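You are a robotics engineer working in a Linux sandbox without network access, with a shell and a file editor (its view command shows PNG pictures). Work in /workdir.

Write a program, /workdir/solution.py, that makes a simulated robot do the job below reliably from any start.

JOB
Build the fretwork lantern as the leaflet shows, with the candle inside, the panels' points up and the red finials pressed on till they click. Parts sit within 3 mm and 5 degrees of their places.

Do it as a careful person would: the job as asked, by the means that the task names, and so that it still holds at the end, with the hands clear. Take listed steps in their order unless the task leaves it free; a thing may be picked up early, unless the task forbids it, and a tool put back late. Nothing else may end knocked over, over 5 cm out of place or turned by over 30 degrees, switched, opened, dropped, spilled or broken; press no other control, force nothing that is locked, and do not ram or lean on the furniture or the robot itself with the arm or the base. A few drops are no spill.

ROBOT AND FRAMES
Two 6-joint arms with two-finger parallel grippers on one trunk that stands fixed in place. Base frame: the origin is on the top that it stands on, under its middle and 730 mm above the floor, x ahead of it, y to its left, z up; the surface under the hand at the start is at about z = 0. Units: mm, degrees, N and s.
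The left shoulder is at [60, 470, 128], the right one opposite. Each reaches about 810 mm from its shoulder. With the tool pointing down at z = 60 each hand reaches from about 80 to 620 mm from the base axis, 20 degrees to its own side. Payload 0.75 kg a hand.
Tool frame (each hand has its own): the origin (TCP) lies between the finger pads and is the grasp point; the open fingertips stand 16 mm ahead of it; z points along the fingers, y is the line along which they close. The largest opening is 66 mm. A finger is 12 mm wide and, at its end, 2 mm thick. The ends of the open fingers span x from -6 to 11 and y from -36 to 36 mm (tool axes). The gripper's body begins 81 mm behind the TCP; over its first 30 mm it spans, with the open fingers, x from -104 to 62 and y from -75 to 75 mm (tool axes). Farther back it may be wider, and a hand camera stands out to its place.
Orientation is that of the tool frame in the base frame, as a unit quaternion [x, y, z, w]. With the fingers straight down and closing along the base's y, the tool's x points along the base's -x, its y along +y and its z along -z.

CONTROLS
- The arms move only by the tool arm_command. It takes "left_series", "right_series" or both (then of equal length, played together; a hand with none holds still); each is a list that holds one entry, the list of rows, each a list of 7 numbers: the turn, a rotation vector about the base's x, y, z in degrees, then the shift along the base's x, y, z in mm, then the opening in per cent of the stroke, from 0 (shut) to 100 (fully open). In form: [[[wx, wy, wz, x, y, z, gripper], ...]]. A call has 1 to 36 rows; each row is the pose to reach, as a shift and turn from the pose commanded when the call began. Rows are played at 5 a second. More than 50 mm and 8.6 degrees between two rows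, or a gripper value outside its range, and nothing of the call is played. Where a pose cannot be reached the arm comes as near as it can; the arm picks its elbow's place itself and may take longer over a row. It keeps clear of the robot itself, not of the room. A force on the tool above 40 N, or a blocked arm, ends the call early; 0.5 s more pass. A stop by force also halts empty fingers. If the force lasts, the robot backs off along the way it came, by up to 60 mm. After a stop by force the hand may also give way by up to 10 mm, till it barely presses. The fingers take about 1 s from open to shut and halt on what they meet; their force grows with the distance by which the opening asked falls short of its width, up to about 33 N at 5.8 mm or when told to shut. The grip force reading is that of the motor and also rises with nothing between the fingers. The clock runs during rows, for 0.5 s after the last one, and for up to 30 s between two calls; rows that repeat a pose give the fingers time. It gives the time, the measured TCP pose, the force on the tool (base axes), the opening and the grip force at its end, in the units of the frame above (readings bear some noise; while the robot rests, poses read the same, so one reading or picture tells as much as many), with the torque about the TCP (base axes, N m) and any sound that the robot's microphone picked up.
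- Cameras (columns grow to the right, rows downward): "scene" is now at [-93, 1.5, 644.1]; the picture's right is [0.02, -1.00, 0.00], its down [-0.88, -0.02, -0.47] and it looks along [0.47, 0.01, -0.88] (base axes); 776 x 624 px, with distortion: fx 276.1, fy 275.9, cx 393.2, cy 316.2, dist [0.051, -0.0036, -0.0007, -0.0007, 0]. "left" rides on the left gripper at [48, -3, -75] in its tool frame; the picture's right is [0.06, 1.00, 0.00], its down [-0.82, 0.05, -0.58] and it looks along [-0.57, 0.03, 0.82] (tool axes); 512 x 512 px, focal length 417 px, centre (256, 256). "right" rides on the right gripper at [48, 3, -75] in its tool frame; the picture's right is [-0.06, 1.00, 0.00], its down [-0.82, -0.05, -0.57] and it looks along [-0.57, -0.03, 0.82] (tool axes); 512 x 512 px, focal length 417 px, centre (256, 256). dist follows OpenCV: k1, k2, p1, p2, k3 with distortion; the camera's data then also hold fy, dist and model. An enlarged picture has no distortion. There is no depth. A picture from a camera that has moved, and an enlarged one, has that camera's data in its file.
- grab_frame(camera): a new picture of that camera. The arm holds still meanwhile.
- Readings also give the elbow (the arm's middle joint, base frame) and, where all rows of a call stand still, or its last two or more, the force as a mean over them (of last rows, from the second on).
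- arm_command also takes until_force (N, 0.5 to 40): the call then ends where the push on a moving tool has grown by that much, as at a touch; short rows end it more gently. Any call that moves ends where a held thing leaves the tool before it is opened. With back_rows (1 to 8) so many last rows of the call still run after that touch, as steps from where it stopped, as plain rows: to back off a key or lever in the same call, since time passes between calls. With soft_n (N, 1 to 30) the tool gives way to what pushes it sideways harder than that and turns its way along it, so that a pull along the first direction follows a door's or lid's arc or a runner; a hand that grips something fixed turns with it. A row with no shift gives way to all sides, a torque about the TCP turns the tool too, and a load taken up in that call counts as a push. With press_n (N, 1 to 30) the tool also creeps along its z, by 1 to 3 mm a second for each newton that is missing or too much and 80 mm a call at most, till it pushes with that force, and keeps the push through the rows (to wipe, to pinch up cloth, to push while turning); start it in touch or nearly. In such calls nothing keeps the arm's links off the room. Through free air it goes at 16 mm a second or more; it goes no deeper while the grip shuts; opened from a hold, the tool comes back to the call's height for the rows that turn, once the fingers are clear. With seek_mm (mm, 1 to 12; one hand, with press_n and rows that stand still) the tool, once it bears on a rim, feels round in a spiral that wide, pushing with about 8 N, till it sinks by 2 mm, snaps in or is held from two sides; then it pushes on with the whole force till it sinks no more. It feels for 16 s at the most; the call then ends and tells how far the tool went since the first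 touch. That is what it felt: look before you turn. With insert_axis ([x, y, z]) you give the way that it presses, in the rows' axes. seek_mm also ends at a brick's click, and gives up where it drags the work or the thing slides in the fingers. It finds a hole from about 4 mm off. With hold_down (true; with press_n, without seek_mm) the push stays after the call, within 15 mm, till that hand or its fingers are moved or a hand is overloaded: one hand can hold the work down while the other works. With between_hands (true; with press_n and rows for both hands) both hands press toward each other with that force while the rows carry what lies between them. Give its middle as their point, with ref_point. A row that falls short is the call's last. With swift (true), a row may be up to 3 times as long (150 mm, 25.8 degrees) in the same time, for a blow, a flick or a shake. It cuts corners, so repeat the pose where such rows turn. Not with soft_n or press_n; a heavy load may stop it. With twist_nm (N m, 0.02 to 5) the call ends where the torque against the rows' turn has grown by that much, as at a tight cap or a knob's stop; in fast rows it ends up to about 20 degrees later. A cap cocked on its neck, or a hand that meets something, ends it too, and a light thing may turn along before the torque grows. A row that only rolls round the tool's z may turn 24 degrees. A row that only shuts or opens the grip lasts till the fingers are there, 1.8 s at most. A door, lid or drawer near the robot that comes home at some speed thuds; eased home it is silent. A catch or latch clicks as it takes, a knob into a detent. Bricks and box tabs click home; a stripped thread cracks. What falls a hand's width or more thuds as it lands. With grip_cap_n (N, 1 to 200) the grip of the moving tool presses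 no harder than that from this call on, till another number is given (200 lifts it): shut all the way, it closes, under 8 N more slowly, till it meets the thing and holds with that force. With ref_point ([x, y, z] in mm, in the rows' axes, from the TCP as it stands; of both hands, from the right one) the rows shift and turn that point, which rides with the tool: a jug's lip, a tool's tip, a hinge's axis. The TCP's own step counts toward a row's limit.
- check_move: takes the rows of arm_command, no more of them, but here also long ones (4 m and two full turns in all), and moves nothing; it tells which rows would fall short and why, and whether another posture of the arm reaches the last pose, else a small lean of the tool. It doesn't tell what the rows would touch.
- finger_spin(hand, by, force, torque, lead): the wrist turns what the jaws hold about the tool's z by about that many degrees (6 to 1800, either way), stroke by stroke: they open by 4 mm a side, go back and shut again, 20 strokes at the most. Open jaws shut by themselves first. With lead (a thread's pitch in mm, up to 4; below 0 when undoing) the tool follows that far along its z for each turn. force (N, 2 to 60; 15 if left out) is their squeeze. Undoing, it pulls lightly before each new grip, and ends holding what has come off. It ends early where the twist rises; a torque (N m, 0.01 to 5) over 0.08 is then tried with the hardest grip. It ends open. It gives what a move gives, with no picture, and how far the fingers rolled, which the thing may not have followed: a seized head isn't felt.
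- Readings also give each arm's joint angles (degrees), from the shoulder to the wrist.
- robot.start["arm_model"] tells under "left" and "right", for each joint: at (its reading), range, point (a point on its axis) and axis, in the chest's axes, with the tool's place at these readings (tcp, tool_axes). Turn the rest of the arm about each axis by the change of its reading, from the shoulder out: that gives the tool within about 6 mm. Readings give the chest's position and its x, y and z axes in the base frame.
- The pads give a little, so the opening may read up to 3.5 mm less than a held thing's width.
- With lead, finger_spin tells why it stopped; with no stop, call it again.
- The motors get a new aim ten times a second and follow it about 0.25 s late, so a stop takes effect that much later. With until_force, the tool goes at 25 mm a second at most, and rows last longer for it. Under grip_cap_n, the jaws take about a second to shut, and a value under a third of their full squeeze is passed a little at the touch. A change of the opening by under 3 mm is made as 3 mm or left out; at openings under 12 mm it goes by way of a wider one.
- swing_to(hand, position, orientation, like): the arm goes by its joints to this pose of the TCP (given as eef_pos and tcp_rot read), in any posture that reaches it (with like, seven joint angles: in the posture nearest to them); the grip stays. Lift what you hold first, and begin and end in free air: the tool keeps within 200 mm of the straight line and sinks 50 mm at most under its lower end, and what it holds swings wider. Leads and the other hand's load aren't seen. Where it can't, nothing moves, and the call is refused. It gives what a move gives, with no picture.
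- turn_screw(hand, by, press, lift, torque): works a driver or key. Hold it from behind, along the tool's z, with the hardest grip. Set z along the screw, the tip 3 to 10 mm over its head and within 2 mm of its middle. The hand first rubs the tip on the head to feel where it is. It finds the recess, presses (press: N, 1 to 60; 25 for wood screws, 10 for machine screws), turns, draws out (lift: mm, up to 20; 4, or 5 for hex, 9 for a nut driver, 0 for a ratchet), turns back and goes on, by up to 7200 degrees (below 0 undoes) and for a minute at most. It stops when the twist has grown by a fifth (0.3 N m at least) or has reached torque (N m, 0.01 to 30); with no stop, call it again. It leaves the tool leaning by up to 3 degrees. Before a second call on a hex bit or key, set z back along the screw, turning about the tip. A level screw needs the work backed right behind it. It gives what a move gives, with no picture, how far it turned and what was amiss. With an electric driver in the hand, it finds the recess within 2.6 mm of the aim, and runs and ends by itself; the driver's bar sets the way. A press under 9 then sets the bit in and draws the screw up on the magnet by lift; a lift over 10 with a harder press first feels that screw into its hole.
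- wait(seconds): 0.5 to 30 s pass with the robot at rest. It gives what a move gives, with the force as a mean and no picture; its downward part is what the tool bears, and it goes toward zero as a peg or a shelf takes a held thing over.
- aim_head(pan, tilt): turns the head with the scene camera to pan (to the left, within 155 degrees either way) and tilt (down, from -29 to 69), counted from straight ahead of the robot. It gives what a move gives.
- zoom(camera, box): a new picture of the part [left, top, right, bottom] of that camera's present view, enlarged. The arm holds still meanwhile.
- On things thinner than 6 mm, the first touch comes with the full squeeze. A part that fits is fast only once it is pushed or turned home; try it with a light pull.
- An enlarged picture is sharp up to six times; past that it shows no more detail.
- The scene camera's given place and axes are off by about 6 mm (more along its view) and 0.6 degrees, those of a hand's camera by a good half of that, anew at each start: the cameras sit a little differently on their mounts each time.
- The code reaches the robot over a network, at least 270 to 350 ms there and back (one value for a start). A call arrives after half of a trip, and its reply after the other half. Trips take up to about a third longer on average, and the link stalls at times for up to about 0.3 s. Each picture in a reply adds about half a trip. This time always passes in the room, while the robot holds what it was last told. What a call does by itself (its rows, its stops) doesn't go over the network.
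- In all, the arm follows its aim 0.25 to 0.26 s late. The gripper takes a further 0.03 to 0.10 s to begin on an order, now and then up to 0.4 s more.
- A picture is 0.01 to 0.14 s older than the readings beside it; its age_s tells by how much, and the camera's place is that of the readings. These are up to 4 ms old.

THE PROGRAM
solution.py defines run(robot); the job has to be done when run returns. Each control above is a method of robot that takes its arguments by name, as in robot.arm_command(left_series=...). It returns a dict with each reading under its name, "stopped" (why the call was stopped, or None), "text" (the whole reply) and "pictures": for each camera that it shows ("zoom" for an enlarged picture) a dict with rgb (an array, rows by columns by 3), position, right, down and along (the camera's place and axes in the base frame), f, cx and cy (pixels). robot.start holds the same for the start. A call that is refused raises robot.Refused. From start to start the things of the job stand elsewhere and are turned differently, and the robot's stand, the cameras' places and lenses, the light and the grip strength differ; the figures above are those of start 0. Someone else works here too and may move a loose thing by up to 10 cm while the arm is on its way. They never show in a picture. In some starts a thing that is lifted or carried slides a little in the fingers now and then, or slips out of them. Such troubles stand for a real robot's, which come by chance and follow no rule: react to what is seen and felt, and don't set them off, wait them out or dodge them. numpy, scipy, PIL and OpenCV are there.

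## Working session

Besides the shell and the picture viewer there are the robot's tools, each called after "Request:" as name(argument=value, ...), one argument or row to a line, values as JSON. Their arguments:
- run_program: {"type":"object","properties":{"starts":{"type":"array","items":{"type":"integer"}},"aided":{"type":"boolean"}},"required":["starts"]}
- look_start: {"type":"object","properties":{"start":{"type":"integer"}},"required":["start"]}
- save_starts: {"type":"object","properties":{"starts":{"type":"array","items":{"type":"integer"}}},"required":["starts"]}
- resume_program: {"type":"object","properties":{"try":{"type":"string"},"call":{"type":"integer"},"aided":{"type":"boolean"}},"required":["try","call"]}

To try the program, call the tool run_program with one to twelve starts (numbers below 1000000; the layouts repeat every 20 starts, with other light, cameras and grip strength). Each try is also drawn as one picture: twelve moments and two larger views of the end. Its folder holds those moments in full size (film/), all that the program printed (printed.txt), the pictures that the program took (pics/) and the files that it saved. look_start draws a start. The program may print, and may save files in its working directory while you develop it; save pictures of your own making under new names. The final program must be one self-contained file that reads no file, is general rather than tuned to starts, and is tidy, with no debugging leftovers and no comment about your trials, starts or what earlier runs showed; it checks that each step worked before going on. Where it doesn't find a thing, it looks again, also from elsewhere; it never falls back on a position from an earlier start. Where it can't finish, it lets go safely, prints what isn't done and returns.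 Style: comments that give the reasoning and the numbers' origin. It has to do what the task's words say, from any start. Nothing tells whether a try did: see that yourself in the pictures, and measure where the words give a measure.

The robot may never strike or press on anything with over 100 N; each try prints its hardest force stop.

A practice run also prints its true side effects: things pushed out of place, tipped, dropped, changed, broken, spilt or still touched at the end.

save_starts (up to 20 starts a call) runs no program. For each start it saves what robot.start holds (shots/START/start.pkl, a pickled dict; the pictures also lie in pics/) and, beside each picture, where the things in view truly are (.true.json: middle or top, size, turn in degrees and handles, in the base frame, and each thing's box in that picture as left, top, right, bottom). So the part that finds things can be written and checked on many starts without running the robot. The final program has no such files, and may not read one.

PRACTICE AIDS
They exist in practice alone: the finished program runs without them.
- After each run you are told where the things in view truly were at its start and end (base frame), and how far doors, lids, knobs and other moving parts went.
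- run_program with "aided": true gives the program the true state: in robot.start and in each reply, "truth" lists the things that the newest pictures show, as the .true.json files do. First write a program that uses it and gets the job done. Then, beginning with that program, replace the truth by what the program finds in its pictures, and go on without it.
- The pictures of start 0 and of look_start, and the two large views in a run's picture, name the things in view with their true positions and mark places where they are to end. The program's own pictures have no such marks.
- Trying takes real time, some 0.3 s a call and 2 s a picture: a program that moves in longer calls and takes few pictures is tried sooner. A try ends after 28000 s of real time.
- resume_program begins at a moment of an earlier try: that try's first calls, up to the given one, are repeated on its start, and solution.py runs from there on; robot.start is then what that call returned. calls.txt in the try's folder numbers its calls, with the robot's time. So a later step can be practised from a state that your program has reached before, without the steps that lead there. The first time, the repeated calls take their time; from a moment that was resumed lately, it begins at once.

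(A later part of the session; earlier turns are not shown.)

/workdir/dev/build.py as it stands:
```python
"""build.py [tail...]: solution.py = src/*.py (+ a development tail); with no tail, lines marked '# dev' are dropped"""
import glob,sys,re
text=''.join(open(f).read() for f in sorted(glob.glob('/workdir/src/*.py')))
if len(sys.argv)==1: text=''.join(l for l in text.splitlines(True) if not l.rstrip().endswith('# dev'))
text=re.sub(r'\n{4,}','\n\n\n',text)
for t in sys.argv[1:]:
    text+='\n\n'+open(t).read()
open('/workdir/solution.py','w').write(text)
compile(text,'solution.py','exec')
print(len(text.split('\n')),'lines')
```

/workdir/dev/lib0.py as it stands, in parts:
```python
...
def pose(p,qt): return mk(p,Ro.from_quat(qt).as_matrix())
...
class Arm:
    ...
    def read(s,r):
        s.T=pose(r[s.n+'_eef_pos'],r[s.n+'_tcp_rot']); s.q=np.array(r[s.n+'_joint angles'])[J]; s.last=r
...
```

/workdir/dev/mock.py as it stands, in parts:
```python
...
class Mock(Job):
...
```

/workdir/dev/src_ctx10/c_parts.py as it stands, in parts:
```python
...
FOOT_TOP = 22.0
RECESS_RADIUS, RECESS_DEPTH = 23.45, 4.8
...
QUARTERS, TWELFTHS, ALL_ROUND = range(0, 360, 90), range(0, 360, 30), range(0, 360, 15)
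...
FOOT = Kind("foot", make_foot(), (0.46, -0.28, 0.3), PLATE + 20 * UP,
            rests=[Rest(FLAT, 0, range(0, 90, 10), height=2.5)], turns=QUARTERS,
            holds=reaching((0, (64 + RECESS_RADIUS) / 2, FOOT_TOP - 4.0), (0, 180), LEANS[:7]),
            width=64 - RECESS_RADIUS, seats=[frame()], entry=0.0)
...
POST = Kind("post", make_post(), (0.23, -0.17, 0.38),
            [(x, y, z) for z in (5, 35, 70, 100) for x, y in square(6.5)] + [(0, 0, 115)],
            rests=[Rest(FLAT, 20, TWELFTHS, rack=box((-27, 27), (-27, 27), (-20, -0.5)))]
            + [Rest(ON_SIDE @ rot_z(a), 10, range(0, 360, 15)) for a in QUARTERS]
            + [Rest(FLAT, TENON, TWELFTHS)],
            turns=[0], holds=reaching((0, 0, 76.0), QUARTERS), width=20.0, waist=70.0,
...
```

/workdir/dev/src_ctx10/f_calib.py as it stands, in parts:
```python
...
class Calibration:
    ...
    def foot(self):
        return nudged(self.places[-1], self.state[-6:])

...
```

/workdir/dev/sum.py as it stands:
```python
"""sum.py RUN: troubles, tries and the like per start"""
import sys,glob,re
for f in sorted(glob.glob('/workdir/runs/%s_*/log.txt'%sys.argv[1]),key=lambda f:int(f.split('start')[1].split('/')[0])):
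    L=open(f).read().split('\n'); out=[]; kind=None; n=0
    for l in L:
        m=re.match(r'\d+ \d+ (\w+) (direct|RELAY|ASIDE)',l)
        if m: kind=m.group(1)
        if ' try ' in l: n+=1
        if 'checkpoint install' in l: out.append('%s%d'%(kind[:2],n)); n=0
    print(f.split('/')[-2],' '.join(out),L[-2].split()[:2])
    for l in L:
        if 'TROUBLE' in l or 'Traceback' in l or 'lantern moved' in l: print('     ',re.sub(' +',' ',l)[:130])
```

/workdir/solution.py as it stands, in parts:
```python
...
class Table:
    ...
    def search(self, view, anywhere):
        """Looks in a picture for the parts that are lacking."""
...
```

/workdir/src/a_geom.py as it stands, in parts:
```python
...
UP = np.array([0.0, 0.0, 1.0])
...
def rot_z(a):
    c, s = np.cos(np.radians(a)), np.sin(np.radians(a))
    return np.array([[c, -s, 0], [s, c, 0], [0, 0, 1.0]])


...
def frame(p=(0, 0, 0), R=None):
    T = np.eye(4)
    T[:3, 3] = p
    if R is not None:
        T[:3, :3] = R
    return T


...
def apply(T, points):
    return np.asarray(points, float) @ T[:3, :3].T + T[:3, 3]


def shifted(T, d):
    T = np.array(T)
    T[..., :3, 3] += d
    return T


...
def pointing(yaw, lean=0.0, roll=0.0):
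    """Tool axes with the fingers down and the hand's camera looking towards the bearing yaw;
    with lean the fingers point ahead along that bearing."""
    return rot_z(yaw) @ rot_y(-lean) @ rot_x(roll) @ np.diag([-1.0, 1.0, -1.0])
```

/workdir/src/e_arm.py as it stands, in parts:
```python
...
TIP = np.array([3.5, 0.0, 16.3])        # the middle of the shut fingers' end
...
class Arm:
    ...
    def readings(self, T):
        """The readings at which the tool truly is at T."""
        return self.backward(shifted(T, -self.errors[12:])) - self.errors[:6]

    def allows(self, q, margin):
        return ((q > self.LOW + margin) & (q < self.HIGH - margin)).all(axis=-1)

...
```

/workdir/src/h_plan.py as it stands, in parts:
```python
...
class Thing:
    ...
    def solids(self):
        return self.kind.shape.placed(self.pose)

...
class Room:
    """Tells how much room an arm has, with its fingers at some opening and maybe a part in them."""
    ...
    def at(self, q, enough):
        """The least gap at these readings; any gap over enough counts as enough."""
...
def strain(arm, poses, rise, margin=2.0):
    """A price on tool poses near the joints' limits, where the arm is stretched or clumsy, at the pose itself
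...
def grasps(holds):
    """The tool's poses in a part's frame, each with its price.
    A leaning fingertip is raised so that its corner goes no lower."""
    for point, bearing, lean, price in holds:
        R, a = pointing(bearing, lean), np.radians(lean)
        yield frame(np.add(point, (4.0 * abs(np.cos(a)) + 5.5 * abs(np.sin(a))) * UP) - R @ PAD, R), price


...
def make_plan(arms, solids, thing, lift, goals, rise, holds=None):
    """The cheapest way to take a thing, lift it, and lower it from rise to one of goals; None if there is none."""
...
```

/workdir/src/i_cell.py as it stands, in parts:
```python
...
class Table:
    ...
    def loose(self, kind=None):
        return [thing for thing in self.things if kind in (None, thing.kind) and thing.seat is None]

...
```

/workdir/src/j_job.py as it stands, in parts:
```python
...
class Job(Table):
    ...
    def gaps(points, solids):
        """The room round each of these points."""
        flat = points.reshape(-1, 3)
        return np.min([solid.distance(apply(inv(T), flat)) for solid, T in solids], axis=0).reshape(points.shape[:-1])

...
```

Request:
run_program(
  starts=[119,105,111,116,109,100,102,103,104,107,108,112],
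)

```text
start 119: the program ran to its end; ended at 1467 s after 645 calls; force stops 0; side effects: none; picture: runs/051_start119/film.png
truly, at the start (base frame, mm): lantern foot middle [52.0, 224.0, 11.0], turned -52.0 degrees; grooved post middle [223.0, 286.0, 75.0], turned 0.0 degrees; fretwork panel middle [353.0, 272.0, 56.0], turned 0.0 degrees; grooved post middle [223.0, 232.0, 75.0], turned 90.0 degrees; fretwork panel middle [353.0, 218.0, 56.0], turned 0.0 degrees; grooved post middle [223.0, 178.0, 75.0], turned -90.0 degrees; fretwork panel middle [353.0, 168.0, 56.0], turned 0.0 degrees; grooved post middle [223.0, 124.0, 75.0], turned 0.0 degrees; fretwork panel middle [353.0, 118.0, 56.0], turned 0.0 degrees; brass candle cup middle [146.0, -179.0, 7.0], turned -38.0 degrees; votive candle middle [368.0, 27.0, 20.0], turned 7.0 degrees; lantern roof middle [405.0, -176.0, 16.0], turned -89.0 degrees; brass cowl middle [255.0, -340.0, 20.0], turned 111.0 degrees; wooden finial middle [233.0, -101.0, 12.0], turned 58.0 degrees; wooden finial middle [381.0, -77.0, 12.0], turned 130.0 degrees; wooden finial middle [288.0, 43.0, 12.0], turned 124.0 degrees
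truly, at the end (base frame, mm): lantern foot middle [262.0, 19.0, 11.0], turned -139.0 degrees; grooved post middle [197.0, 24.0, 77.0], turned 131.0 degrees; fretwork panel middle [227.0, -11.0, 74.0], turned -49.0 degrees; grooved post middle [267.0, 84.0, 77.0], turned 41.0 degrees; fretwork panel middle [293.0, -16.0, 74.0], turned 41.0 degrees; grooved post middle [258.0, -46.0, 77.0], turned -139.0 degrees; fretwork panel middle [297.0, 49.0, 74.0], turned -49.0 degrees; fretwork panel middle [232.0, 53.0, 74.0], turned 41.0 degrees; brass candle cup middle [262.0, 20.0, 24.0], turned -103.0 degrees; votive candle middle [263.0, 20.0, 40.0], turned -59.0 degrees; lantern roof middle [263.0, 19.0, 132.0], turned -139.0 degrees; brass cowl middle [263.0, 19.0, 150.0], turned 152.0 degrees; wooden finial middle [197.0, 24.0, 149.0], turned -64.0 degrees; wooden finial middle [267.0, 84.0, 149.0], turned 157.0 degrees; wooden finial middle [258.0, -46.0, 149.0], turned 98.0 degrees; wooden finial middle [327.0, 14.0, 149.0], turned -129.0 degrees
Trouble: the candle isn't where it was.
The lantern is built.

start 105: the program ran to its end; ended at 1514 s after 685 calls; force stops 0; side effects: none; picture: runs/051_start105/film.png
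truly, at the start (base frame, mm): lantern foot middle [108.0, 209.0, 11.0], turned 134.0 degrees; grooved post middle [223.0, 286.0, 75.0], turned 0.0 degrees; fretwork panel middle [353.0, 272.0, 56.0], turned 0.0 degrees; grooved post middle [223.0, 232.0, 75.0], turned 90.0 degrees; fretwork panel middle [353.0, 218.0, 56.0], turned 0.0 degrees; grooved post middle [223.0, 178.0, 75.0], turned -90.0 degrees; fretwork panel middle [353.0, 168.0, 56.0], turned 0.0 degrees; grooved post middle [223.0, 124.0, 75.0], turned 0.0 degrees; fretwork panel middle [353.0, 118.0, 56.0], turned 0.0 degrees; brass candle cup middle [241.0, -238.0, 7.0], turned 68.0 degrees; votive candle middle [386.0, -37.0, 20.0], turned 10.0 degrees; lantern roof middle [398.0, -205.0, 17.0], turned -90.0 degrees; brass cowl middle [91.0, -244.0, 20.0], turned 33.0 degrees; wooden finial middle [300.0, -401.0, 12.0], turned 104.0 degrees; wooden finial middle [326.0, 63.0, 12.0], turned -43.0 degrees; wooden finial middle [257.0, 38.0, 12.0], turned -90.0 degrees
truly, at the end (base frame, mm): lantern foot middle [298.0, 12.0, 11.0], turned -111.0 degrees; grooved post middle [272.0, 72.0, 77.0], turned 70.0 degrees; fretwork panel middle [282.0, -31.0, 74.0], turned 159.0 degrees; grooved post middle [239.0, -14.0, 77.0], turned 159.0 degrees; grooved post middle [325.0, -47.0, 77.0], turned -111.0 degrees; fretwork panel middle [256.0, 28.0, 74.0], turned 69.0 degrees; brass candle cup middle [299.0, 13.0, 24.0], turned 63.0 degrees; votive candle middle [299.0, 13.0, 40.0], turned 20.0 degrees; lantern roof middle [298.0, 13.0, 132.0], turned -21.0 degrees; brass cowl middle [299.0, 13.0, 150.0], turned -16.0 degrees; wooden finial middle [239.0, -14.0, 149.0], turned -156.0 degrees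; wooden finial middle [272.0, 72.0, 149.0], turned 84.0 degrees; wooden finial middle [358.0, 39.0, 149.0], turned 42.0 degrees; wooden finial middle [325.0, -47.0, 149.0], turned -107.0 degrees; sliding fretwork lid middle [106.0, 740.0, 22.0], turned -90.0 degrees
The lantern is built.

start 111: the program ran to its end; ended at 1454 s after 647 calls; force stops 0; side effects: none; picture: runs/051_start111/film.png
truly, at the start (base frame, mm): lantern foot middle [419.0, -57.0, 11.0], turned -92.0 degrees; grooved post middle [273.0, 236.0, 75.0], turned 0.0 degrees; fretwork panel middle [403.0, 222.0, 56.0], turned 0.0 degrees; grooved post middle [273.0, 182.0, 75.0], turned 90.0 degrees; fretwork panel middle [403.0, 168.0, 56.0], turned 0.0 degrees; grooved post middle [273.0, 128.0, 75.0], turned -90.0 degrees; fretwork panel middle [403.0, 118.0, 56.0], turned 0.0 degrees; grooved post middle [273.0, 74.0, 75.0], turned 0.0 degrees; fretwork panel middle [403.0, 68.0, 56.0], turned 0.0 degrees; brass candle cup middle [247.0, -23.0, 7.0], turned 142.0 degrees; votive candle middle [228.0, -223.0, 20.0], turned -68.0 degrees; lantern roof middle [448.0, -255.0, 17.0], turned -90.0 degrees; brass cowl middle [40.0, -187.0, 20.0], turned 37.0 degrees; wooden finial middle [397.0, -350.0, 12.0], turned 55.0 degrees; wooden finial middle [248.0, -130.0, 12.0], turned -13.0 degrees; wooden finial middle [325.0, -399.0, 12.0], turned -145.0 degrees
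truly, at the end (base frame, mm): lantern foot middle [156.0, 184.0, 11.0], turned -100.0 degrees; fretwork panel middle [110.0, 192.0, 74.0], turned 80.0 degrees; grooved post middle [103.0, 146.0, 77.0], turned 170.0 degrees; fretwork panel middle [148.0, 138.0, 74.0], turned -10.0 degrees; grooved post middle [193.0, 130.0, 77.0], turned -100.0 degrees; grooved post middle [118.0, 237.0, 77.0], turned 80.0 degrees; votive candle middle [156.0, 183.0, 40.0], turned -62.0 degrees; lantern roof middle [156.0, 184.0, 132.0], turned -100.0 degrees; brass cowl middle [157.0, 185.0, 150.0], turned -32.0 degrees; wooden finial middle [209.0, 221.0, 149.0], turned 88.0 degrees; wooden finial middle [118.0, 237.0, 149.0], turned -6.0 degrees; wooden finial middle [193.0, 130.0, 149.0], turned -169.0 degrees; wooden finial middle [103.0, 146.0, 149.0], turned -120.0 degrees; sliding fretwork lid middle [156.0, 690.0, 22.0], turned -90.0 degrees
Trouble: the cup has swung round in the fingers.
Trouble: the panel has swung round in the fingers.
Trouble: the finial isn't where it was.
The lantern is built.

start 116: the program ran to its end; ended at 1631 s after 751 calls; force stops 0; side effects: none; picture: runs/051_start116/film.png
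truly, at the start (base frame, mm): lantern foot middle [425.0, 59.0, 11.0], turned -135.0 degrees; grooved post middle [273.0, 336.0, 75.0], turned 0.0 degrees; fretwork panel middle [403.0, 322.0, 56.0], turned 0.0 degrees; grooved post middle [273.0, 282.0, 75.0], turned 90.0 degrees; fretwork panel middle [403.0, 268.0, 56.0], turned 0.0 degrees; grooved post middle [273.0, 228.0, 75.0], turned -90.0 degrees; fretwork panel middle [403.0, 218.0, 56.0], turned 0.0 degrees; grooved post middle [273.0, 174.0, 75.0], turned 0.0 degrees; fretwork panel middle [403.0, 168.0, 56.0], turned 0.0 degrees; brass candle cup middle [247.0, -177.0, 7.0], turned 96.0 degrees; votive candle middle [234.0, -12.0, 20.0], turned -171.0 degrees; lantern roof middle [396.0, -149.0, 15.0], turned -117.0 degrees; brass cowl middle [108.0, -247.0, 20.0], turned 141.0 degrees; wooden finial middle [190.0, 128.0, 12.0], turned 171.0 degrees; wooden finial middle [219.0, -264.0, 12.0], turned 5.0 degrees; wooden finial middle [285.0, 110.0, 12.0], turned 96.0 degrees
truly, at the end (base frame, mm): lantern foot middle [247.0, 48.0, 11.0], turned -110.0 degrees; grooved post middle [187.0, 20.0, 77.0], turned 160.0 degrees; fretwork panel middle [290.0, 32.0, 74.0], turned 70.0 degrees; grooved post middle [219.0, 107.0, 77.0], turned 70.0 degrees; grooved post middle [274.0, -11.0, 77.0], turned -110.0 degrees; fretwork panel middle [203.0, 64.0, 74.0], turned 70.0 degrees; fretwork panel middle [231.0, 4.0, 74.0], turned -20.0 degrees; votive candle middle [248.0, 47.0, 40.0], turned 155.0 degrees; lantern roof middle [247.0, 48.0, 132.0], turned 160.0 degrees; brass cowl middle [246.0, 48.0, 150.0], turned 92.0 degrees; wooden finial middle [219.0, 107.0, 149.0], turned -128.0 degrees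; wooden finial middle [274.0, -11.0, 149.0], turned 30.0 degrees; wooden finial middle [306.0, 76.0, 149.0], turned 111.0 degrees; wooden finial middle [187.0, 20.0, 149.0], turned 95.0 degrees; sliding fretwork lid middle [156.0, 790.0, 22.0], turned -90.0 degrees
Trouble: the left arm was stopped: stopped in row 19 (left hand): the held thing left the tool; the commanded pose is now the measured one.
Trouble: the post has caught on something.
The lantern is built.

start 109: the program ran to its end; ended at 1336 s after 596 calls; force stops 0; side effects: none; picture: runs/051_start109/film.png
truly, at the start (base frame, mm): lantern foot middle [109.0, 232.0, 11.0], turned -30.0 degrees; grooved post middle [273.0, 336.0, 75.0], turned 0.0 degrees; fretwork panel middle [403.0, 322.0, 56.0], turned 0.0 degrees; grooved post middle [273.0, 282.0, 75.0], turned 90.0 degrees; fretwork panel middle [403.0, 268.0, 56.0], turned 0.0 degrees; grooved post middle [273.0, 228.0, 75.0], turned -90.0 degrees; fretwork panel middle [403.0, 218.0, 56.0], turned 0.0 degrees; grooved post middle [273.0, 174.0, 75.0], turned 0.0 degrees; fretwork panel middle [403.0, 168.0, 56.0], turned 0.0 degrees; brass candle cup middle [414.0, 57.0, 7.0], turned -171.0 degrees; votive candle middle [163.0, -150.0, 20.0], turned -67.0 degrees; lantern roof middle [454.0, -181.0, 17.0], turned -88.0 degrees; brass cowl middle [367.0, -318.0, 20.0], turned 157.0 degrees; wooden finial middle [475.0, 126.0, 12.0], turned 69.0 degrees; wooden finial middle [227.0, -300.0, 12.0], turned 180.0 degrees; wooden finial middle [398.0, -16.0, 12.0], turned 169.0 degrees
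truly, at the end (base frame, mm): lantern foot middle [255.0, 43.0, 11.0], turned -20.0 degrees; grooved post middle [196.0, 16.0, 77.0], turned 160.0 degrees; fretwork panel middle [298.0, 27.0, 74.0], turned 69.0 degrees; grooved post middle [228.0, 103.0, 77.0], turned 69.0 degrees; fretwork panel middle [271.0, 86.0, 74.0], turned -20.0 degrees; grooved post middle [282.0, -16.0, 77.0], turned -110.0 degrees; fretwork panel middle [212.0, 60.0, 74.0], turned 70.0 degrees; grooved post middle [314.0, 71.0, 77.0], turned -20.0 degrees; fretwork panel middle [239.0, 0.0, 74.0], turned -20.0 degrees; lantern roof middle [255.0, 43.0, 132.0], turned -110.0 degrees; brass cowl middle [254.0, 44.0, 150.0], turned -148.0 degrees; wooden finial middle [314.0, 71.0, 149.0], turned 70.0 degrees; wooden finial middle [282.0, -16.0, 149.0], turned 159.0 degrees; wooden finial middle [228.0, 103.0, 149.0], turned 149.0 degrees; wooden finial middle [196.0, 16.0, 149.0], turned 81.0 degrees; sliding fretwork lid middle [156.0, 790.0, 22.0], turned -90.0 degrees
Trouble: the finial isn't where it was.
The lantern is built.

start 100: the program ran to its end; ended at 1324 s after 553 calls; force stops 0; side effects: none; picture: runs/051_start100/film.png
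truly, at the start (base frame, mm): lantern foot middle [220.0, 24.0, 11.0], turned 168.0 degrees; grooved post middle [173.0, 336.0, 75.0], turned 0.0 degrees; fretwork panel middle [303.0, 322.0, 56.0], turned 0.0 degrees; grooved post middle [173.0, 282.0, 75.0], turned 90.0 degrees; fretwork panel middle [303.0, 268.0, 56.0], turned 0.0 degrees; grooved post middle [173.0, 228.0, 75.0], turned -90.0 degrees; fretwork panel middle [303.0, 218.0, 56.0], turned 0.0 degrees; grooved post middle [173.0, 174.0, 75.0], turned 0.0 degrees; fretwork panel middle [303.0, 168.0, 56.0], turned 0.0 degrees; brass candle cup middle [429.0, -285.0, 7.0], turned 40.0 degrees; votive candle middle [160.0, -102.0, 20.0], turned -34.0 degrees; lantern roof middle [348.0, -155.0, 17.0], turned -90.0 degrees; brass cowl middle [39.0, -316.0, 20.0], turned -137.0 degrees; wooden finial middle [341.0, -352.0, 12.0], turned -132.0 degrees; wooden finial middle [384.0, 98.0, 12.0], turned -40.0 degrees; wooden finial middle [362.0, 46.0, 12.0], turned -123.0 degrees
truly, at the end (base frame, mm): lantern foot middle [239.0, 58.0, 11.0], turned 150.0 degrees; grooved post middle [222.0, 121.0, 77.0], turned 60.0 degrees; grooved post middle [255.0, -5.0, 77.0], turned -120.0 degrees; fretwork panel middle [199.0, 82.0, 74.0], turned 60.0 degrees; grooved post middle [176.0, 42.0, 77.0], turned 150.0 degrees; fretwork panel middle [215.0, 18.0, 74.0], turned -30.0 degrees; lantern roof middle [238.0, 58.0, 132.0], turned -30.0 degrees; brass cowl middle [238.0, 59.0, 150.0], turned 148.0 degrees; wooden finial middle [222.0, 121.0, 149.0], turned -177.0 degrees; wooden finial middle [255.0, -5.0, 149.0], turned -7.0 degrees; wooden finial middle [176.0, 42.0, 149.0], turned 131.0 degrees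; wooden finial middle [301.0, 75.0, 149.0], turned 160.0 degrees
The lantern is built.

start 102: the program ran to its end; ended at 1374 s after 620 calls; force stops 0; side effects: none; picture: runs/051_start102/film.png
truly, at the start (base frame, mm): lantern foot middle [163.0, 17.0, 11.0], turned 131.0 degrees; grooved post middle [173.0, 336.0, 75.0], turned 0.0 degrees; fretwork panel middle [303.0, 322.0, 56.0], turned 0.0 degrees; grooved post middle [173.0, 282.0, 75.0], turned 90.0 degrees; fretwork panel middle [303.0, 268.0, 56.0], turned 0.0 degrees; grooved post middle [173.0, 228.0, 75.0], turned -90.0 degrees; fretwork panel middle [303.0, 218.0, 56.0], turned 0.0 degrees; grooved post middle [173.0, 174.0, 75.0], turned 0.0 degrees; fretwork panel middle [303.0, 168.0, 56.0], turned 0.0 degrees; brass candle cup middle [142.0, -193.0, 7.0], turned 7.0 degrees; votive candle middle [295.0, -44.0, 20.0], turned 117.0 degrees; lantern roof middle [348.0, -155.0, 17.0], turned -90.0 degrees; brass cowl middle [344.0, -300.0, 20.0], turned 136.0 degrees; wooden finial middle [20.0, -196.0, 12.0], turned -27.0 degrees; wooden finial middle [249.0, -227.0, 12.0], turned 117.0 degrees; wooden finial middle [288.0, 101.0, 12.0], turned 123.0 degrees
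truly, at the end (base frame, mm): lantern foot middle [267.0, 58.0, 11.0], turned 80.0 degrees; grooved post middle [229.0, 111.0, 77.0], turned 81.0 degrees; grooved post middle [304.0, 5.0, 77.0], turned -100.0 degrees; fretwork panel middle [221.0, 66.0, 74.0], turned -99.0 degrees; grooved post middle [213.0, 20.0, 77.0], turned 170.0 degrees; fretwork panel middle [259.0, 13.0, 74.0], turned 171.0 degrees; brass candle cup middle [267.0, 58.0, 24.0], turned -33.0 degrees; votive candle middle [267.0, 59.0, 40.0], turned 138.0 degrees; lantern roof middle [267.0, 58.0, 132.0], turned -100.0 degrees; brass cowl middle [267.0, 59.0, 150.0], turned 171.0 degrees; wooden finial middle [213.0, 20.0, 149.0], turned -36.0 degrees; wooden finial middle [229.0, 111.0, 149.0], turned 116.0 degrees; wooden finial middle [304.0, 5.0, 149.0], turned 110.0 degrees; wooden finial middle [320.0, 96.0, 149.0], turned -65.0 degrees
The lantern is built.

start 103: the program ran to its end; ended at 1326 s after 594 calls; force stops 0; side effects: none; picture: runs/051_start103/film.png
truly, at the start (base frame, mm): lantern foot middle [228.0, 40.0, 11.0], turned -85.0 degrees; grooved post middle [173.0, 336.0, 75.0], turned 0.0 degrees; fretwork panel middle [303.0, 322.0, 56.0], turned 0.0 degrees; grooved post middle [173.0, 282.0, 75.0], turned 90.0 degrees; fretwork panel middle [303.0, 268.0, 56.0], turned 0.0 degrees; grooved post middle [173.0, 228.0, 75.0], turned -90.0 degrees; fretwork panel middle [303.0, 218.0, 56.0], turned 0.0 degrees; grooved post middle [173.0, 174.0, 75.0], turned 0.0 degrees; fretwork panel middle [303.0, 168.0, 56.0], turned 0.0 degrees; brass candle cup middle [177.0, -354.0, 7.0], turned -34.0 degrees; votive candle middle [339.0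, -47.0, 20.0], turned 141.0 degrees; lantern roof middle [348.0, -155.0, 17.0], turned -90.0 degrees; brass cowl middle [20.0, -289.0, 20.0], turned 144.0 degrees; wooden finial middle [98.0, -332.0, 12.0], turned -17.0 degrees; wooden finial middle [27.0, -76.0, 12.0], turned -121.0 degrees; wooden finial middle [82.0, -84.0, 12.0], turned 78.0 degrees
truly, at the end (base frame, mm): lantern foot middle [250.0, 37.0, 11.0], turned -110.0 degrees; grooved post middle [191.0, 10.0, 77.0], turned 160.0 degrees; fretwork panel middle [293.0, 21.0, 74.0], turned 70.0 degrees; grooved post middle [223.0, 96.0, 77.0], turned 70.0 degrees; fretwork panel middle [266.0, 80.0, 74.0], turned -21.0 degrees; grooved post middle [277.0, -22.0, 77.0], turned -110.0 degrees; fretwork panel middle [207.0, 53.0, 74.0], turned -110.0 degrees; grooved post middle [309.0, 64.0, 77.0], turned -20.0 degrees; fretwork panel middle [234.0, -7.0, 74.0], turned 160.0 degrees; brass candle cup middle [251.0, 38.0, 24.0], turned -85.0 degrees; votive candle middle [250.0, 37.0, 40.0], turned 135.0 degrees; lantern roof middle [249.0, 37.0, 132.0], turned 160.0 degrees; brass cowl middle [249.0, 37.0, 150.0], turned 93.0 degrees; wooden finial middle [309.0, 64.0, 149.0], turned -144.0 degrees; wooden finial middle [191.0, 10.0, 149.0], turned 174.0 degrees; wooden finial middle [223.0, 96.0, 149.0], turned 43.0 degrees
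The lantern is built.

start 104: the program ran to its end; ended at 1386 s after 597 calls; force stops 0; side effects: none; picture: runs/051_start104/film.png
truly, at the start (base frame, mm): lantern foot middle [274.0, 1.0, 11.0], turned -96.0 degrees; grooved post middle [173.0, 336.0, 75.0], turned 0.0 degrees; fretwork panel middle [303.0, 322.0, 56.0], turned 0.0 degrees; grooved post middle [173.0, 282.0, 75.0], turned 90.0 degrees; fretwork panel middle [303.0, 268.0, 56.0], turned 0.0 degrees; grooved post middle [173.0, 228.0, 75.0], turned -90.0 degrees; fretwork panel middle [303.0, 218.0, 56.0], turned 0.0 degrees; grooved post middle [173.0, 174.0, 75.0], turned 0.0 degrees; fretwork panel middle [303.0, 168.0, 56.0], turned 0.0 degrees; brass candle cup middle [117.0, -346.0, 7.0], turned -74.0 degrees; votive candle middle [205.0, -247.0, 20.0], turned -50.0 degrees; lantern roof middle [348.0, -155.0, 17.0], turned -90.0 degrees; brass cowl middle [454.0, -298.0, 20.0], turned -39.0 degrees; wooden finial middle [153.0, -104.0, 12.0], turned -131.0 degrees; wooden finial middle [80.0, -181.0, 12.0], turned 163.0 degrees; wooden finial middle [104.0, -286.0, 12.0], turned 137.0 degrees
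truly, at the end (base frame, mm): lantern foot middle [280.0, 42.0, 11.0], turned -109.0 degrees; grooved post middle [339.0, 70.0, 77.0], turned -19.0 degrees; fretwork panel middle [324.0, 27.0, 74.0], turned 71.0 degrees; grooved post middle [251.0, 100.0, 77.0], turned 71.0 degrees; fretwork panel middle [295.0, 85.0, 74.0], turned -19.0 degrees; grooved post middle [309.0, -17.0, 77.0], turned -109.0 degrees; fretwork panel middle [236.0, 57.0, 74.0], turned -109.0 degrees; grooved post middle [221.0, 13.0, 77.0], turned 161.0 degrees; fretwork panel middle [265.0, -2.0, 74.0], turned 161.0 degrees; brass candle cup middle [281.0, 41.0, 24.0], turned -154.0 degrees; votive candle middle [281.0, 41.0, 40.0], turned -40.0 degrees; lantern roof middle [280.0, 42.0, 132.0], turned -109.0 degrees; brass cowl middle [280.0, 41.0, 150.0], turned 1.0 degrees; wooden finial middle [339.0, 71.0, 149.0], turned 166.0 degrees; wooden finial middle [221.0, 13.0, 149.0], turned 173.0 degrees; wooden finial middle [251.0, 100.0, 149.0], turned 130.0 degrees
Trouble: the finial isn't where it was.
The lantern is built.

start 107: the program ran to its end; ended at 1390 s after 636 calls; force stops 0; side effects: none; picture: runs/051_start107/film.png
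truly, at the start (base frame, mm): lantern foot middle [175.0, -36.0, 11.0], turned 37.0 degrees; grooved post middle [173.0, 336.0, 75.0], turned 0.0 degrees; fretwork panel middle [303.0, 322.0, 56.0], turned 0.0 degrees; grooved post middle [173.0, 282.0, 75.0], turned 90.0 degrees; fretwork panel middle [303.0, 268.0, 56.0], turned 0.0 degrees; grooved post middle [173.0, 228.0, 75.0], turned -90.0 degrees; fretwork panel middle [303.0, 218.0, 56.0], turned 0.0 degrees; grooved post middle [173.0, 174.0, 75.0], turned 0.0 degrees; fretwork panel middle [303.0, 168.0, 56.0], turned 0.0 degrees; brass candle cup middle [203.0, -280.0, 7.0], turned 0.0 degrees; votive candle middle [109.0, -173.0, 20.0], turned 37.0 degrees; lantern roof middle [359.0, -154.0, 17.0], turned -94.0 degrees; brass cowl middle [272.0, -381.0, 20.0], turned 103.0 degrees; wooden finial middle [-10.0, -204.0, 12.0], turned -68.0 degrees; wooden finial middle [18.0, 91.0, 12.0], turned 13.0 degrees; wooden finial middle [47.0, -130.0, 12.0], turned 5.0 degrees
truly, at the end (base frame, mm): lantern foot middle [258.0, 38.0, 11.0], turned 71.0 degrees; grooved post middle [230.0, 97.0, 77.0], turned 71.0 degrees; grooved post middle [286.0, -21.0, 77.0], turned -109.0 degrees; fretwork panel middle [215.0, 54.0, 74.0], turned -109.0 degrees; grooved post middle [200.0, 10.0, 77.0], turned 160.0 degrees; fretwork panel middle [243.0, -6.0, 74.0], turned 160.0 degrees; lantern roof middle [258.0, 38.0, 132.0], turned -109.0 degrees; brass cowl middle [259.0, 38.0, 150.0], turned 159.0 degrees; wooden finial middle [230.0, 97.0, 149.0], turned -131.0 degrees; wooden finial middle [200.0, 10.0, 149.0], turned 24.0 degrees; wooden finial middle [317.0, 66.0, 149.0], turned -46.0 degrees; wooden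 finial middle [286.0, -21.0, 149.0], turned -99.0 degrees
The lantern is built.

start 108: the program ran to its end; ended at 1322 s after 592 calls; force stops 0; side effects: none; picture: runs/051_start108/film.png
truly, at the start (base frame, mm): lantern foot middle [345.0, 14.0, 11.0], turned 114.0 degrees; grooved post middle [273.0, 336.0, 75.0], turned 0.0 degrees; fretwork panel middle [403.0, 322.0, 56.0], turned 0.0 degrees; grooved post middle [273.0, 282.0, 75.0], turned 90.0 degrees; fretwork panel middle [403.0, 268.0, 56.0], turned 0.0 degrees; grooved post middle [273.0, 228.0, 75.0], turned -90.0 degrees; fretwork panel middle [403.0, 218.0, 56.0], turned 0.0 degrees; grooved post middle [273.0, 174.0, 75.0], turned 0.0 degrees; fretwork panel middle [403.0, 168.0, 56.0], turned 0.0 degrees; brass candle cup middle [71.0, -155.0, 7.0], turned 108.0 degrees; votive candle middle [243.0, -334.0, 20.0], turned 145.0 degrees; lantern roof middle [394.0, -205.0, 14.0], turned -97.0 degrees; brass cowl middle [530.0, -343.0, 20.0], turned 41.0 degrees; wooden finial middle [77.0, 145.0, 12.0], turned -52.0 degrees; wooden finial middle [157.0, -76.0, 12.0], turned 97.0 degrees; wooden finial middle [263.0, -252.0, 12.0], turned 37.0 degrees
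truly, at the end (base frame, mm): lantern foot middle [269.0, 42.0, 11.0], turned 160.0 degrees; grooved post middle [210.0, 14.0, 77.0], turned 160.0 degrees; fretwork panel middle [313.0, 26.0, 74.0], turned 70.0 degrees; grooved post middle [242.0, 101.0, 77.0], turned 71.0 degrees; fretwork panel middle [285.0, 85.0, 74.0], turned -20.0 degrees; grooved post middle [297.0, -18.0, 77.0], turned -110.0 degrees; fretwork panel middle [227.0, 57.0, 74.0], turned -110.0 degrees; grooved post middle [328.0, 69.0, 77.0], turned -20.0 degrees; fretwork panel middle [254.0, -2.0, 74.0], turned 160.0 degrees; brass candle cup middle [269.0, 42.0, 24.0], turned 88.0 degrees; votive candle middle [269.0, 43.0, 40.0], turned 170.0 degrees; lantern roof middle [269.0, 41.0, 132.0], turned 160.0 degrees; brass cowl middle [269.0, 41.0, 150.0], turned 97.0 degrees; wooden finial middle [210.0, 14.0, 149.0], turned -88.0 degrees; wooden finial middle [242.0, 101.0, 149.0], turned 46.0 degrees; wooden finial middle [297.0, -18.0, 149.0], turned 70.0 degrees
Trouble: the right arm was stopped: stopped in row 7 (right hand): the held thing left the tool; the commanded pose is now the measured one.
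The lantern is built.

start 112: the program ran to its end; ended at 1352 s after 610 calls; force stops 0; side effects: none; picture: runs/051_start112/film.png
truly, at the start (base frame, mm): lantern foot middle [272.0, 61.0, 11.0], turned 77.0 degrees; grooved post middle [173.0, 336.0, 75.0], turned 0.0 degrees; fretwork panel middle [303.0, 322.0, 56.0], turned 0.0 degrees; grooved post middle [173.0, 282.0, 75.0], turned 90.0 degrees; fretwork panel middle [303.0, 268.0, 56.0], turned 0.0 degrees; grooved post middle [173.0, 228.0, 75.0], turned -90.0 degrees; fretwork panel middle [303.0, 218.0, 56.0], turned 0.0 degrees; grooved post middle [173.0, 174.0, 75.0], turned 0.0 degrees; fretwork panel middle [303.0, 168.0, 56.0], turned 0.0 degrees; brass candle cup middle [146.0, -103.0, 7.0], turned 26.0 degrees; votive candle middle [96.0, -239.0, 20.0], turned 138.0 degrees; lantern roof middle [342.0, -158.0, 17.0], turned -93.0 degrees; brass cowl middle [337.0, -390.0, 20.0], turned -13.0 degrees; wooden finial middle [198.0, -326.0, 12.0], turned -88.0 degrees; wooden finial middle [430.0, -255.0, 12.0], turned 165.0 degrees; wooden finial middle [173.0, -202.0, 12.0], turned 109.0 degrees
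truly, at the end (base frame, mm): lantern foot middle [273.0, 65.0, 11.0], turned 76.0 degrees; grooved post middle [218.0, 31.0, 77.0], turned 166.0 degrees; fretwork panel middle [229.0, 75.0, 74.0], turned -103.0 degrees; grooved post middle [240.0, 120.0, 77.0], turned 76.0 degrees; fretwork panel middle [263.0, 20.0, 74.0], turned -14.0 degrees; grooved post middle [307.0, 9.0, 77.0], turned -104.0 degrees; fretwork panel middle [318.0, 53.0, 74.0], turned 76.0 degrees; grooved post middle [329.0, 98.0, 77.0], turned -14.0 degrees; fretwork panel middle [284.0, 110.0, 74.0], turned -14.0 degrees; brass candle cup middle [273.0, 65.0, 24.0], turned -61.0 degrees; votive candle middle [274.0, 66.0, 40.0], turned 94.0 degrees; lantern roof middle [273.0, 64.0, 132.0], turned -14.0 degrees; brass cowl middle [273.0, 64.0, 150.0], turned 33.0 degrees; wooden finial middle [329.0, 98.0, 149.0], turned -146.0 degrees; wooden finial middle [240.0, 120.0, 149.0], turned -105.0 degrees; wooden finial middle [307.0, 9.0, 149.0], turned 96.0 degrees
The lantern is built.
```

```bash
cd /workdir; python3 dev/build.py >/dev/null; cp solution.py dev/final_ctx11a.py; cp -r src dev/src_ctx11a; python3 dev/sum.py 051 | cut -c1-220; grep -h "TURNED" runs/051_*/log.txt | wc -l; grep -h "grooves" runs/051_*/log.txt | python3 -c "
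import sys,re,numpy as np
m=[]
for l in sys.stdin:
    g=np.array(re.search(r'\[(.*)\]',l)[1].split(),float); s=np.sort(g+np.roll(g,-1)); m.append(s[-1]-s[-2])
print(np.sort(m)[:12].round(2),len(m))"; grep -B7 -A3 "TROUBLE the cup\|TROUBLE the panel" runs/051_start111/log.txt | grep -v settle | cut -c1-190
```

```text
051_start100 cu1 ca1 po1 po1 po1 po1 pa1 pa1 pa1 pa1 ro1 fi1 fi1 fi1 fi1 co1 ['553', '1324']
051_start102 cu1 ca2 po1 po2 po1 po3 pa1 pa1 pa2 pa1 ro1 fi1 fi1 fi1 fi3 co1 ['620', '1374']
051_start103 cu1 ca1 po3 po1 po3 po1 pa1 pa1 pa1 pa1 ro2 fi1 fi2 fi2 fi2 co1 ['594', '1326']
051_start104 cu1 ca1 po2 po2 po1 po1 pa2 pa1 pa1 pa1 ro1 fi1 fi1 fi1 fi1 co1 ['597', '1386']
      494 1152 TROUBLE the finial isn't where it was
051_start105 cu1 ca1 po1 po6 po2 po1 pa2 pa2 pa2 pa2 ro1 fi1 fi2 fi2 fi1 co1 ['685', '1514']
051_start107 cu1 ca1 po2 po5 po2 po3 pa1 pa1 pa3 pa1 ro1 fi1 fi1 fi3 fi1 co1 ['636', '1389']
051_start108 cu1 ca1 po2 po2 po3 po3 pa1 pa1 pa1 pa1 ro1 fi1 fi1 fi1 fi1 co1 ['592', '1322']
      405 916 TROUBLE the right arm was stopped: stopped in row 7 (right hand): the held thing left the tool; the commanded pose is now 
051_start109 cu1 ca1 po2 po3 po1 po1 pa1 pa1 pa2 pa1 ro1 fi1 fi2 fi1 fi1 co1 ['596', '1336']
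      530 1202 TROUBLE the finial isn't where it was
051_start111 cu3 ca1 po1 po2 po2 po2 pa1 pa1 pa1 pa1 ro1 fi1 fi2 fi1 fi2 co1 ['647', '1454']
      115 312 TROUBLE the cup has swung round in the fingers
      352 796 TROUBLE the panel has swung round in the fingers
      573 1298 TROUBLE the finial isn't where it was
051_start112 cu1 ca1 po2 po1 po4 po4 pa2 pa1 pa1 pa1 ro1 fi1 fi2 fi1 fi2 co1 ['610', '1352']
051_start116 cu1 ca2 po6 po1 po4 po4 pa2 pa1 pa1 pa1 ro1 fi1 fi2 fi1 fi1 co1 ['751', '1631']
      109 302 TROUBLE the left arm was stopped: stopped in row 19 (left hand): the held thing left the tool; the commanded pose is now t
      391 863 TROUBLE the post has caught on something
051_start119 cu1 ca1 po2 po3 po1 po1 pa1 pa1 pa1 pa1 ro1 fi1 fi1 fi1 fi4 co1 ['645', '1467']
      54 158 TROUBLE the candle isn't where it was
0
[0.15 0.16 0.16 0.17 0.17 0.17 0.17 0.17 0.17 0.18 0.18 0.18] 96
104 296    SLID 0.92 [ 0.06  0.32  0.58 -7.2   1.79 -0.1 ]
104 296    try 1 miss [-0.8  -3.58 -1.9 ] -1.9 turn [-7.45  1.69 -0.02] F [-1.3, 0.8, 2.1] reg [0.52 0.27 0.13]
107 300    aim 1 miss [-1.01 -4.14  4.18] turn [-7.68  1.82 -0.07] reg [0.58 0.26 0.26]
112 308    try 2 miss [ 1.25 -3.49 -0.57] -0.6 turn [-2.15 -0.42 -0.08] F [-0.7, 1.7, 3.2] reg [0.47 0.51 0.28]
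115 312    aim 2 miss [ 1.11 -3.46  4.47] turn [-2.04 -0.38 -0.12] reg [0.01 0.22 0.3 ]
115 312 TROUBLE the cup has swung round in the fingers
124 316    lantern 0.95 110 [-0.02 -0.03  0.01 -0.   -0.    0.01]
127 325    aim 0 miss [-0.62 -1.77 10.54] turn [-0.29 -0.13  0.18] reg [-0.03  0.29  0.48]
--
347 782    hold [ 1.93 -0.66 -0.17  0.1   0.62  0.12] 3.0
348 789    lookout -0.53 [ 152.76 -252.34  101.78] 21
352 796       reg 0.86/452 [0.48 0.49 1.49] 0.91/760 [ 0.49  0.07 -0.03] 0.90/803 [-0.33 -0.23  0.93]
352 796    SLID 0.9 [ 0.31  0.9  -3.33 10.33 -1.95  0.18]
352 796       guides [ 0.19 -0.01  0.42 -0.63]
352 796    aim 0 miss [ 0.29 13.61 28.27] turn [ 9.91 -2.31 -0.1 ] reg [0.73 0.91 1.4 ]
352 796 TROUBLE the panel has swung round in the fingers
363 813    lantern 0.9 1211 [-0.02 -0.12  0.57  0.   -0.04 -0.03]
364 820    lookout -1.32 [ 176.15 -199.66   99.33] 19
368 828       reg 0.91/272 [0.58 0.41 0.67] 0.91/775 [ 0.55 -0.1  -0.01] 0.90/803 [-0.32 -0.22  0.88]
```

```bash
cd /workdir; sed -n '/^def handling/,/^def best_station/p;/^def make_plan/,$p' src/h_plan.py | grep -v "^def best_station"; cat > /tmp/mk.py <<'EOF'
src=open('/workdir/dev/mock.py').read().split("for n in [int(a)")[0]
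exec(src)
np.set_printoptions(precision=1,suppress=True,linewidth=200)
EOF
cat > /tmp/t6.py <<'EOF'
exec(open('/tmp/mk.py').read())
j=Mock(15); arm=j.arms[0]; foot=j.foot
room=Room(arm,j.solids(but=[foot]),FOOT.opening)
res=[]
for turn in QUARTERS:
  for b in (0,180):
    for lean in range(-45,46,5):
      for sx in (-10,0,10):
        y=(64+np.sqrt(RECESS_RADIUS**2-sx**2))/2
        g,_=next(grasps([((sx,y,FOOT_TOP-4),b,lean,0)]))
        T=foot.pose@frame(R=rot_z(turn))@g; q=arm.readings(T)
        if arm.allows(q,-1): res.append((room.at(q,20),turn,b,lean,sx,*q,strain(arm,T[None],12)[0]))
res.sort(reverse=True); print(np.array(res[:14]))
EOF
python3 /tmp/t6.py; ls -d runs/*_start15 runs/*_start35 runs/*_start55 runs/*_start75 runs/*_start95 2>/dev/null
```

```text
def handling(arms, kind, poses, rise, margin=2.0):
    """The price of having a part at each of these poses, for every arm and grasp, whatever stands round it.
    The prices at both ends of a move add up to the move's."""
    poses = turned(kind, poses)
    return np.array([strain(arm, poses @ grasp, rise, margin).min(axis=1) + price / 2
                     for arm in arms for grasp, price in grasps(kind.holds)]).T


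def make_plan(arms, solids, thing, lift, goals, rise, holds=None):
    """The cheapest way to take a thing, lift it, and lower it from rise to one of goals; None if there is none."""
    kind, best = thing.kind, Plan(thing, None, None, None, None, 99.0)
    rooms = [Room(arm, solids, kind.opening) for arm in arms]
    # A camera's error may put a thing a few millimetres into the table.
    start = shifted(thing.pose, max(-apply(thing.pose, kind.cloud)[:, 2].min(), 0) * UP)
    for (grasp, price), room in itertools.product(grasps(holds or kind.holds), rooms):
        price += 2.0 * sum(arm is room.arm and np.allclose(grasp, other) for arm, other in thing.tried)
        here, source = best_station(room, kind, [start], grasp, lift, best.cost - price)
        if source is not None:
            there, goal = best_station(room, kind, goals, grasp, rise, best.cost - price - here)
            if goal is not None:
                best = Plan(thing, room.arm, inv(start) @ source, grasp, goal, price + here + there)
    return best if best.arm else None
[[   0.6   90.     0.    15.    10.    75.3  -10.2  143.3   20.5   42.7  -81.4    inf]
 [  -2.1   90.     0.    20.    10.    71.   -10.5  144.9   28.6   42.4  -91.8    0.5]
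 [  -4.    90.     0.    15.     0.    72.8  -10.7  143.8   20.7   43.3  -83.8    0.9]
 [  -4.2  270.   180.    20.    10.    74.9  -29.8  160.1   26.6   44.8  -85.3    inf]
 [  -4.8   90.     0.    10.   -10.    74.9  -10.9  143.2   13.2   44.5  -76.3    inf]
 [  -5.   180.   180.    15.   -10.    75.2  -10.5  143.6    6.7   60.8 -160.8    inf]
 [  -5.5  270.   180.    30.   -10.    69.2  -27.4  162.5   43.3   44.1 -104.4   11.3]
 [  -5.7  270.   180.    25.     0.    72.2  -29.2  161.5   34.7   44.2  -94.4   13.1]
 [  -6.8  180.   180.    10.     0.    75.7  -12.5  144.8    4.8   57.  -159.2    inf]
 [  -7.6  270.     0.   -25.   -10.    73.5  -27.8  161.4   35.6   42.5   85.7    inf]
 [  -8.    90.     0.    25.    10.    66.7  -10.2  146.4   36.6   43.2 -102.3    0.2]
 [  -8.6  180.   180.    20.     0.    72.4   -5.1  139.1    7.6   65.  -163.9    2.9]
 [  -8.9  180.   180.    25.   -10.    72.1   -2.9  138.2    9.    68.5 -165.     3. ]
 [  -9.    90.     0.    20.     0.    68.4  -10.8  145.3   28.6   43.3  -94.2    0.2]]
runs/033_start15
runs/034_start15
runs/039_start15
runs/040_start15
```

```bash
cd /workdir; cat > /tmp/t7.py <<'EOF'
exec(open('/tmp/mk.py').read())
j=Mock(15); arm=j.arms[0]; foot=j.foot; P=foot.pose
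site=frame([260,60,0],rot_z(80))
solids=j.solids(but=[foot])
print('      ',*['%5d'%x for x in range(20,121,10)])
for y in range(270,90,-15):
    row=[]
    for x in range(20,121,10):
        foot.pose=frame([x,y,0],P[:3,:3])
        g=j.gaps(apply(foot.pose,FOOT.cloud),solids).min()
        p=make_plan(j.arms,solids,foot,12,[site],12) if g>-1 else None
        row.append('    x' if g<=-1 else '    .' if p is None else '%5.1f'%p.cost)
    print('%5d '%y,*row)
foot.pose=P
room=Room(arm,solids,0.)
res=[]
for way in (-95,):
  w=rot_z(way)[:,0]
  for b in range(0,360,15):
    for lean in range(-45,46,10):
      for roll in (-30,-15,0,15,30):
        R=pointing(b,lean,roll); T=frame(apply(P,[0,0,18.5])+17*w-R@TIP,R)
        q=arm.readings(np.array([shifted(T,d*w) for d in (-10,30,70)]))
        if arm.allows(q,1).all(): res.append((min(room.at(k,20) for k in q),b,lean,roll,*q[0],strain(arm,T[None],12,1)[0]))
res.sort(reverse=True); print(np.array(res[:12]))
EOF
python3 /tmp/t7.py
```

```text
          20    30    40    50    60    70    80    90   100   110   120
  270      .     x     x     x     x     x     x     x     x     x     x
  255      .     .     .     .     x     x     x     x     x     x     x
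  240    4.9     .     .   9.9     x     x     x     x     x     x     x
  225      .     .     .     .     x     x     x     x     x     x     x
  210      .     .     .     .     x     x     x     x     x     x     x
  195      .     .     .     .     x     x     x     x     x     x     x
  180      .     .     .     .     x     x     x     x     x     x     x
  165      .     .     .     .     x     x     x     x     x     x     x
  150      .     .     .     .     .     x     x     x     x     x     x
  135      .     .     .     .     .     .     x     x     x     x     x
  120      x     x     .     .     .     .     .     x     x     x     x
  105      x     x     x     x   4.9   4.4   3.7   1.8   1.5     x     x
[[   2.9  180.    25.    30.    55.8  -20.4  163.7   62.6   41.1 -168.1    4.7]
 [  -0.1  180.    25.    15.    62.8  -14.8  153.2   41.2   46.9 -144.1    0.4]
 [  -1.1  165.    25.    15.    62.9   -9.7  148.3   36.6   53.  -154.2    1. ]
 [  -4.7  210.    25.   -15.    66.    -3.5  141.2   30.1   59.8 -106.8    0.2]
 [  -6.1  195.    35.    15.    54.   -13.9  157.7   54.7   48.4 -148.3    0.7]
 [  -7.3  210.    35.    15.    57.1  -21.1  163.6   62.2   39.8 -138.6    1.8]
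 [  -7.8  150.    25.    15.    64.8   -5.2  143.3   31.6   58.3 -162.7    2. ]
 [  -7.9  210.    35.     0.    56.7  -10.9  153.    47.2   51.3 -128.1    0.4]
 [  -8.2  225.    15.   -30.    67.9    4.   134.    25.6   68.1  -86.3    0.2]
 [  -8.3  165.    35.     0.    65.2    3.2  135.9   28.4   67.7 -147.1    0.5]
 [  -8.5  180.    35.     0.    61.3   -0.8  141.3   34.4   62.8 -141.2    0.4]
 [  -8.6  180.    35.    15.    54.5   -7.6  151.4   47.2   55.1 -155.1    1.1]]
```

```bash
cd /workdir; cat > /tmp/t8.py <<'EOF'
exec(open('/tmp/mk.py').read())
j=Mock(15); arm=j.arms[0]; foot=j.foot
solids=j.solids(but=[foot])
room=Room(arm,solids,FOOT.opening)
for turn,b,lean,sx,dy in ((90,0,13,0,0),(90,0,15,0,0),(90,0,20,0,0),(90,0,15,5,0),(90,0,15,0,-5),(270,180,22,0,0),(180,180,12,0,0)):
    g,_=next(grasps([((sx,43.7+dy,FOOT_TOP-4),b,lean,0)]))
    T=foot.pose@frame(R=rot_z(turn))@g; q=arm.readings(T)
    P=apply(T,room.points); out=[]
    for t in j.loose(POST):
        d=j.gaps(P,t.solids()); k=d.argmin(); out.append('%.0f@%s'%(d[k],room.points[k].round().astype(int).tolist()))
    print(turn,lean,sx,q,*out)
    print('    up  ',np.array([room.at(arm.readings(shifted(T,h*UP)),20) for h in range(0,90,10)]))
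    print('    back',np.array([room.at(arm.readings(shifted(T,-h*T[:3,2])),20) for h in range(0,90,10)]))
EOF
python3 /tmp/t8.py; ls dev/*.png dev/*.jpg 2>/dev/null | head -20; ls runs/051_start100/fit | wc -l; grep -n "lookout" runs/051_start100/log.txt
```

```text
90 13 0 [ 74.6 -10.4 143.2  17.6  43.5 -79.8] 42@[62, -9, -96] 9@[62, 9, -96] 4@[31, 55, -94] 4@[19, 76, -78]
    up   [-1.6 -1.5 -1.5  4.   7.4  8.5 10.8 17.2 20. ]
    back [-1.6 -1.6 -2.3  2.1  0.5  0.7  6.6  7.9 11.8]
90 15 0 [ 72.8 -10.7 143.8  20.7  43.3 -83.8] 40@[62, -9, -96] 6@[62, 9, -96] 2@[31, 55, -94] 6@[19, 76, -78]
    up   [-4.1 -2.7 -2.2  2.4  5.5  6.8  9.6 15.9 19.5]
    back [-4.1 -4.  -4.6 -0.6 -2.3 -1.6  1.6  3.7  7.3]
90 20 0 [ 68.4 -10.8 145.3  28.6  43.3 -94.2] 33@[30, -25, -140] 0@[62, 9, -96] -3@[31, 55, -94] 4@[0, 76, -99]
    up   [-9.  -7.4 -6.8 -3.2  1.3  2.3  6.1 12.6 16.6]
    back [-9.  -8.9 -9.3 -7.4 -8.8 -6.9 -7.2 -4.5 -2.2]
90 15 5 [ 74.  -10.3 143.5  20.6  43.  -82.6] 44@[62, -9, -96] 10@[62, 9, -96] 6@[31, 55, -94] 4@[19, 76, -85]
    up   [-1.8 -1.8 -0.4  3.   9.5  9.5 10.9 19.6 20. ]
    back [-1.8 -2.4 -2.3  1.4  1.3  1.4  5.9  8.6 11. ]
90 15 0 [ 73.3 -11.5 144.7  20.6  43.2 -83.4] 37@[62, -9, -96] 9@[62, 9, -96] 3@[31, 62, -94] 9@[6, 76, -102]
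    up   [-2.6 -2.6 -0.9  2.4  8.6  9.  10.1 18.9 20. ]
    back [-2.6 -3.  -3.4  0.3  0.2 -0.1  3.1  3.5  6.9]
270 22 0 [ 76.3 -29.1 160.4  29.8  43.3 -86.6] 37@[31, 62, -113] 27@[31, 76, -116] 37@[31, 76, -83] 67@[-12, 76, -92]
    up   [-0.5  1.6  3.7  5.8  7.9 10.  13.1 16.2 18.3]
    back [-0.5 -1.5 -2.5 -3.4 -4.4 -4.4 -4.4 -4.3 -4.5]
180 12 0 [  75.   -11.1  143.7    5.5   58.6 -160.3] 3@[-6, -76, -92] -3@[31, -55, -94] 15@[62, -9, -96] 36@[62, 9, -96]
    up   [-8.9 -7.6 -5.3 -1.4 -1.4  1.4  7.1  9.7 14.4]
    back [-8.9 -8.9 -5.7 -5.2 -6.5 -1.  -2.6 -0.9  6.4]
175
141:253 621    lookout -1.52 [ 182.31 -204.09  147.43] 19
164:286 703    lookout -1.78 [-101.96 -362.73  105.05] 29
187:319 779    lookout -1.73 [ 200.   -165.73   82.8 ] 30
212:350 857    lookout -1.78 [ -89.9  -259.84   69.45] 24
```

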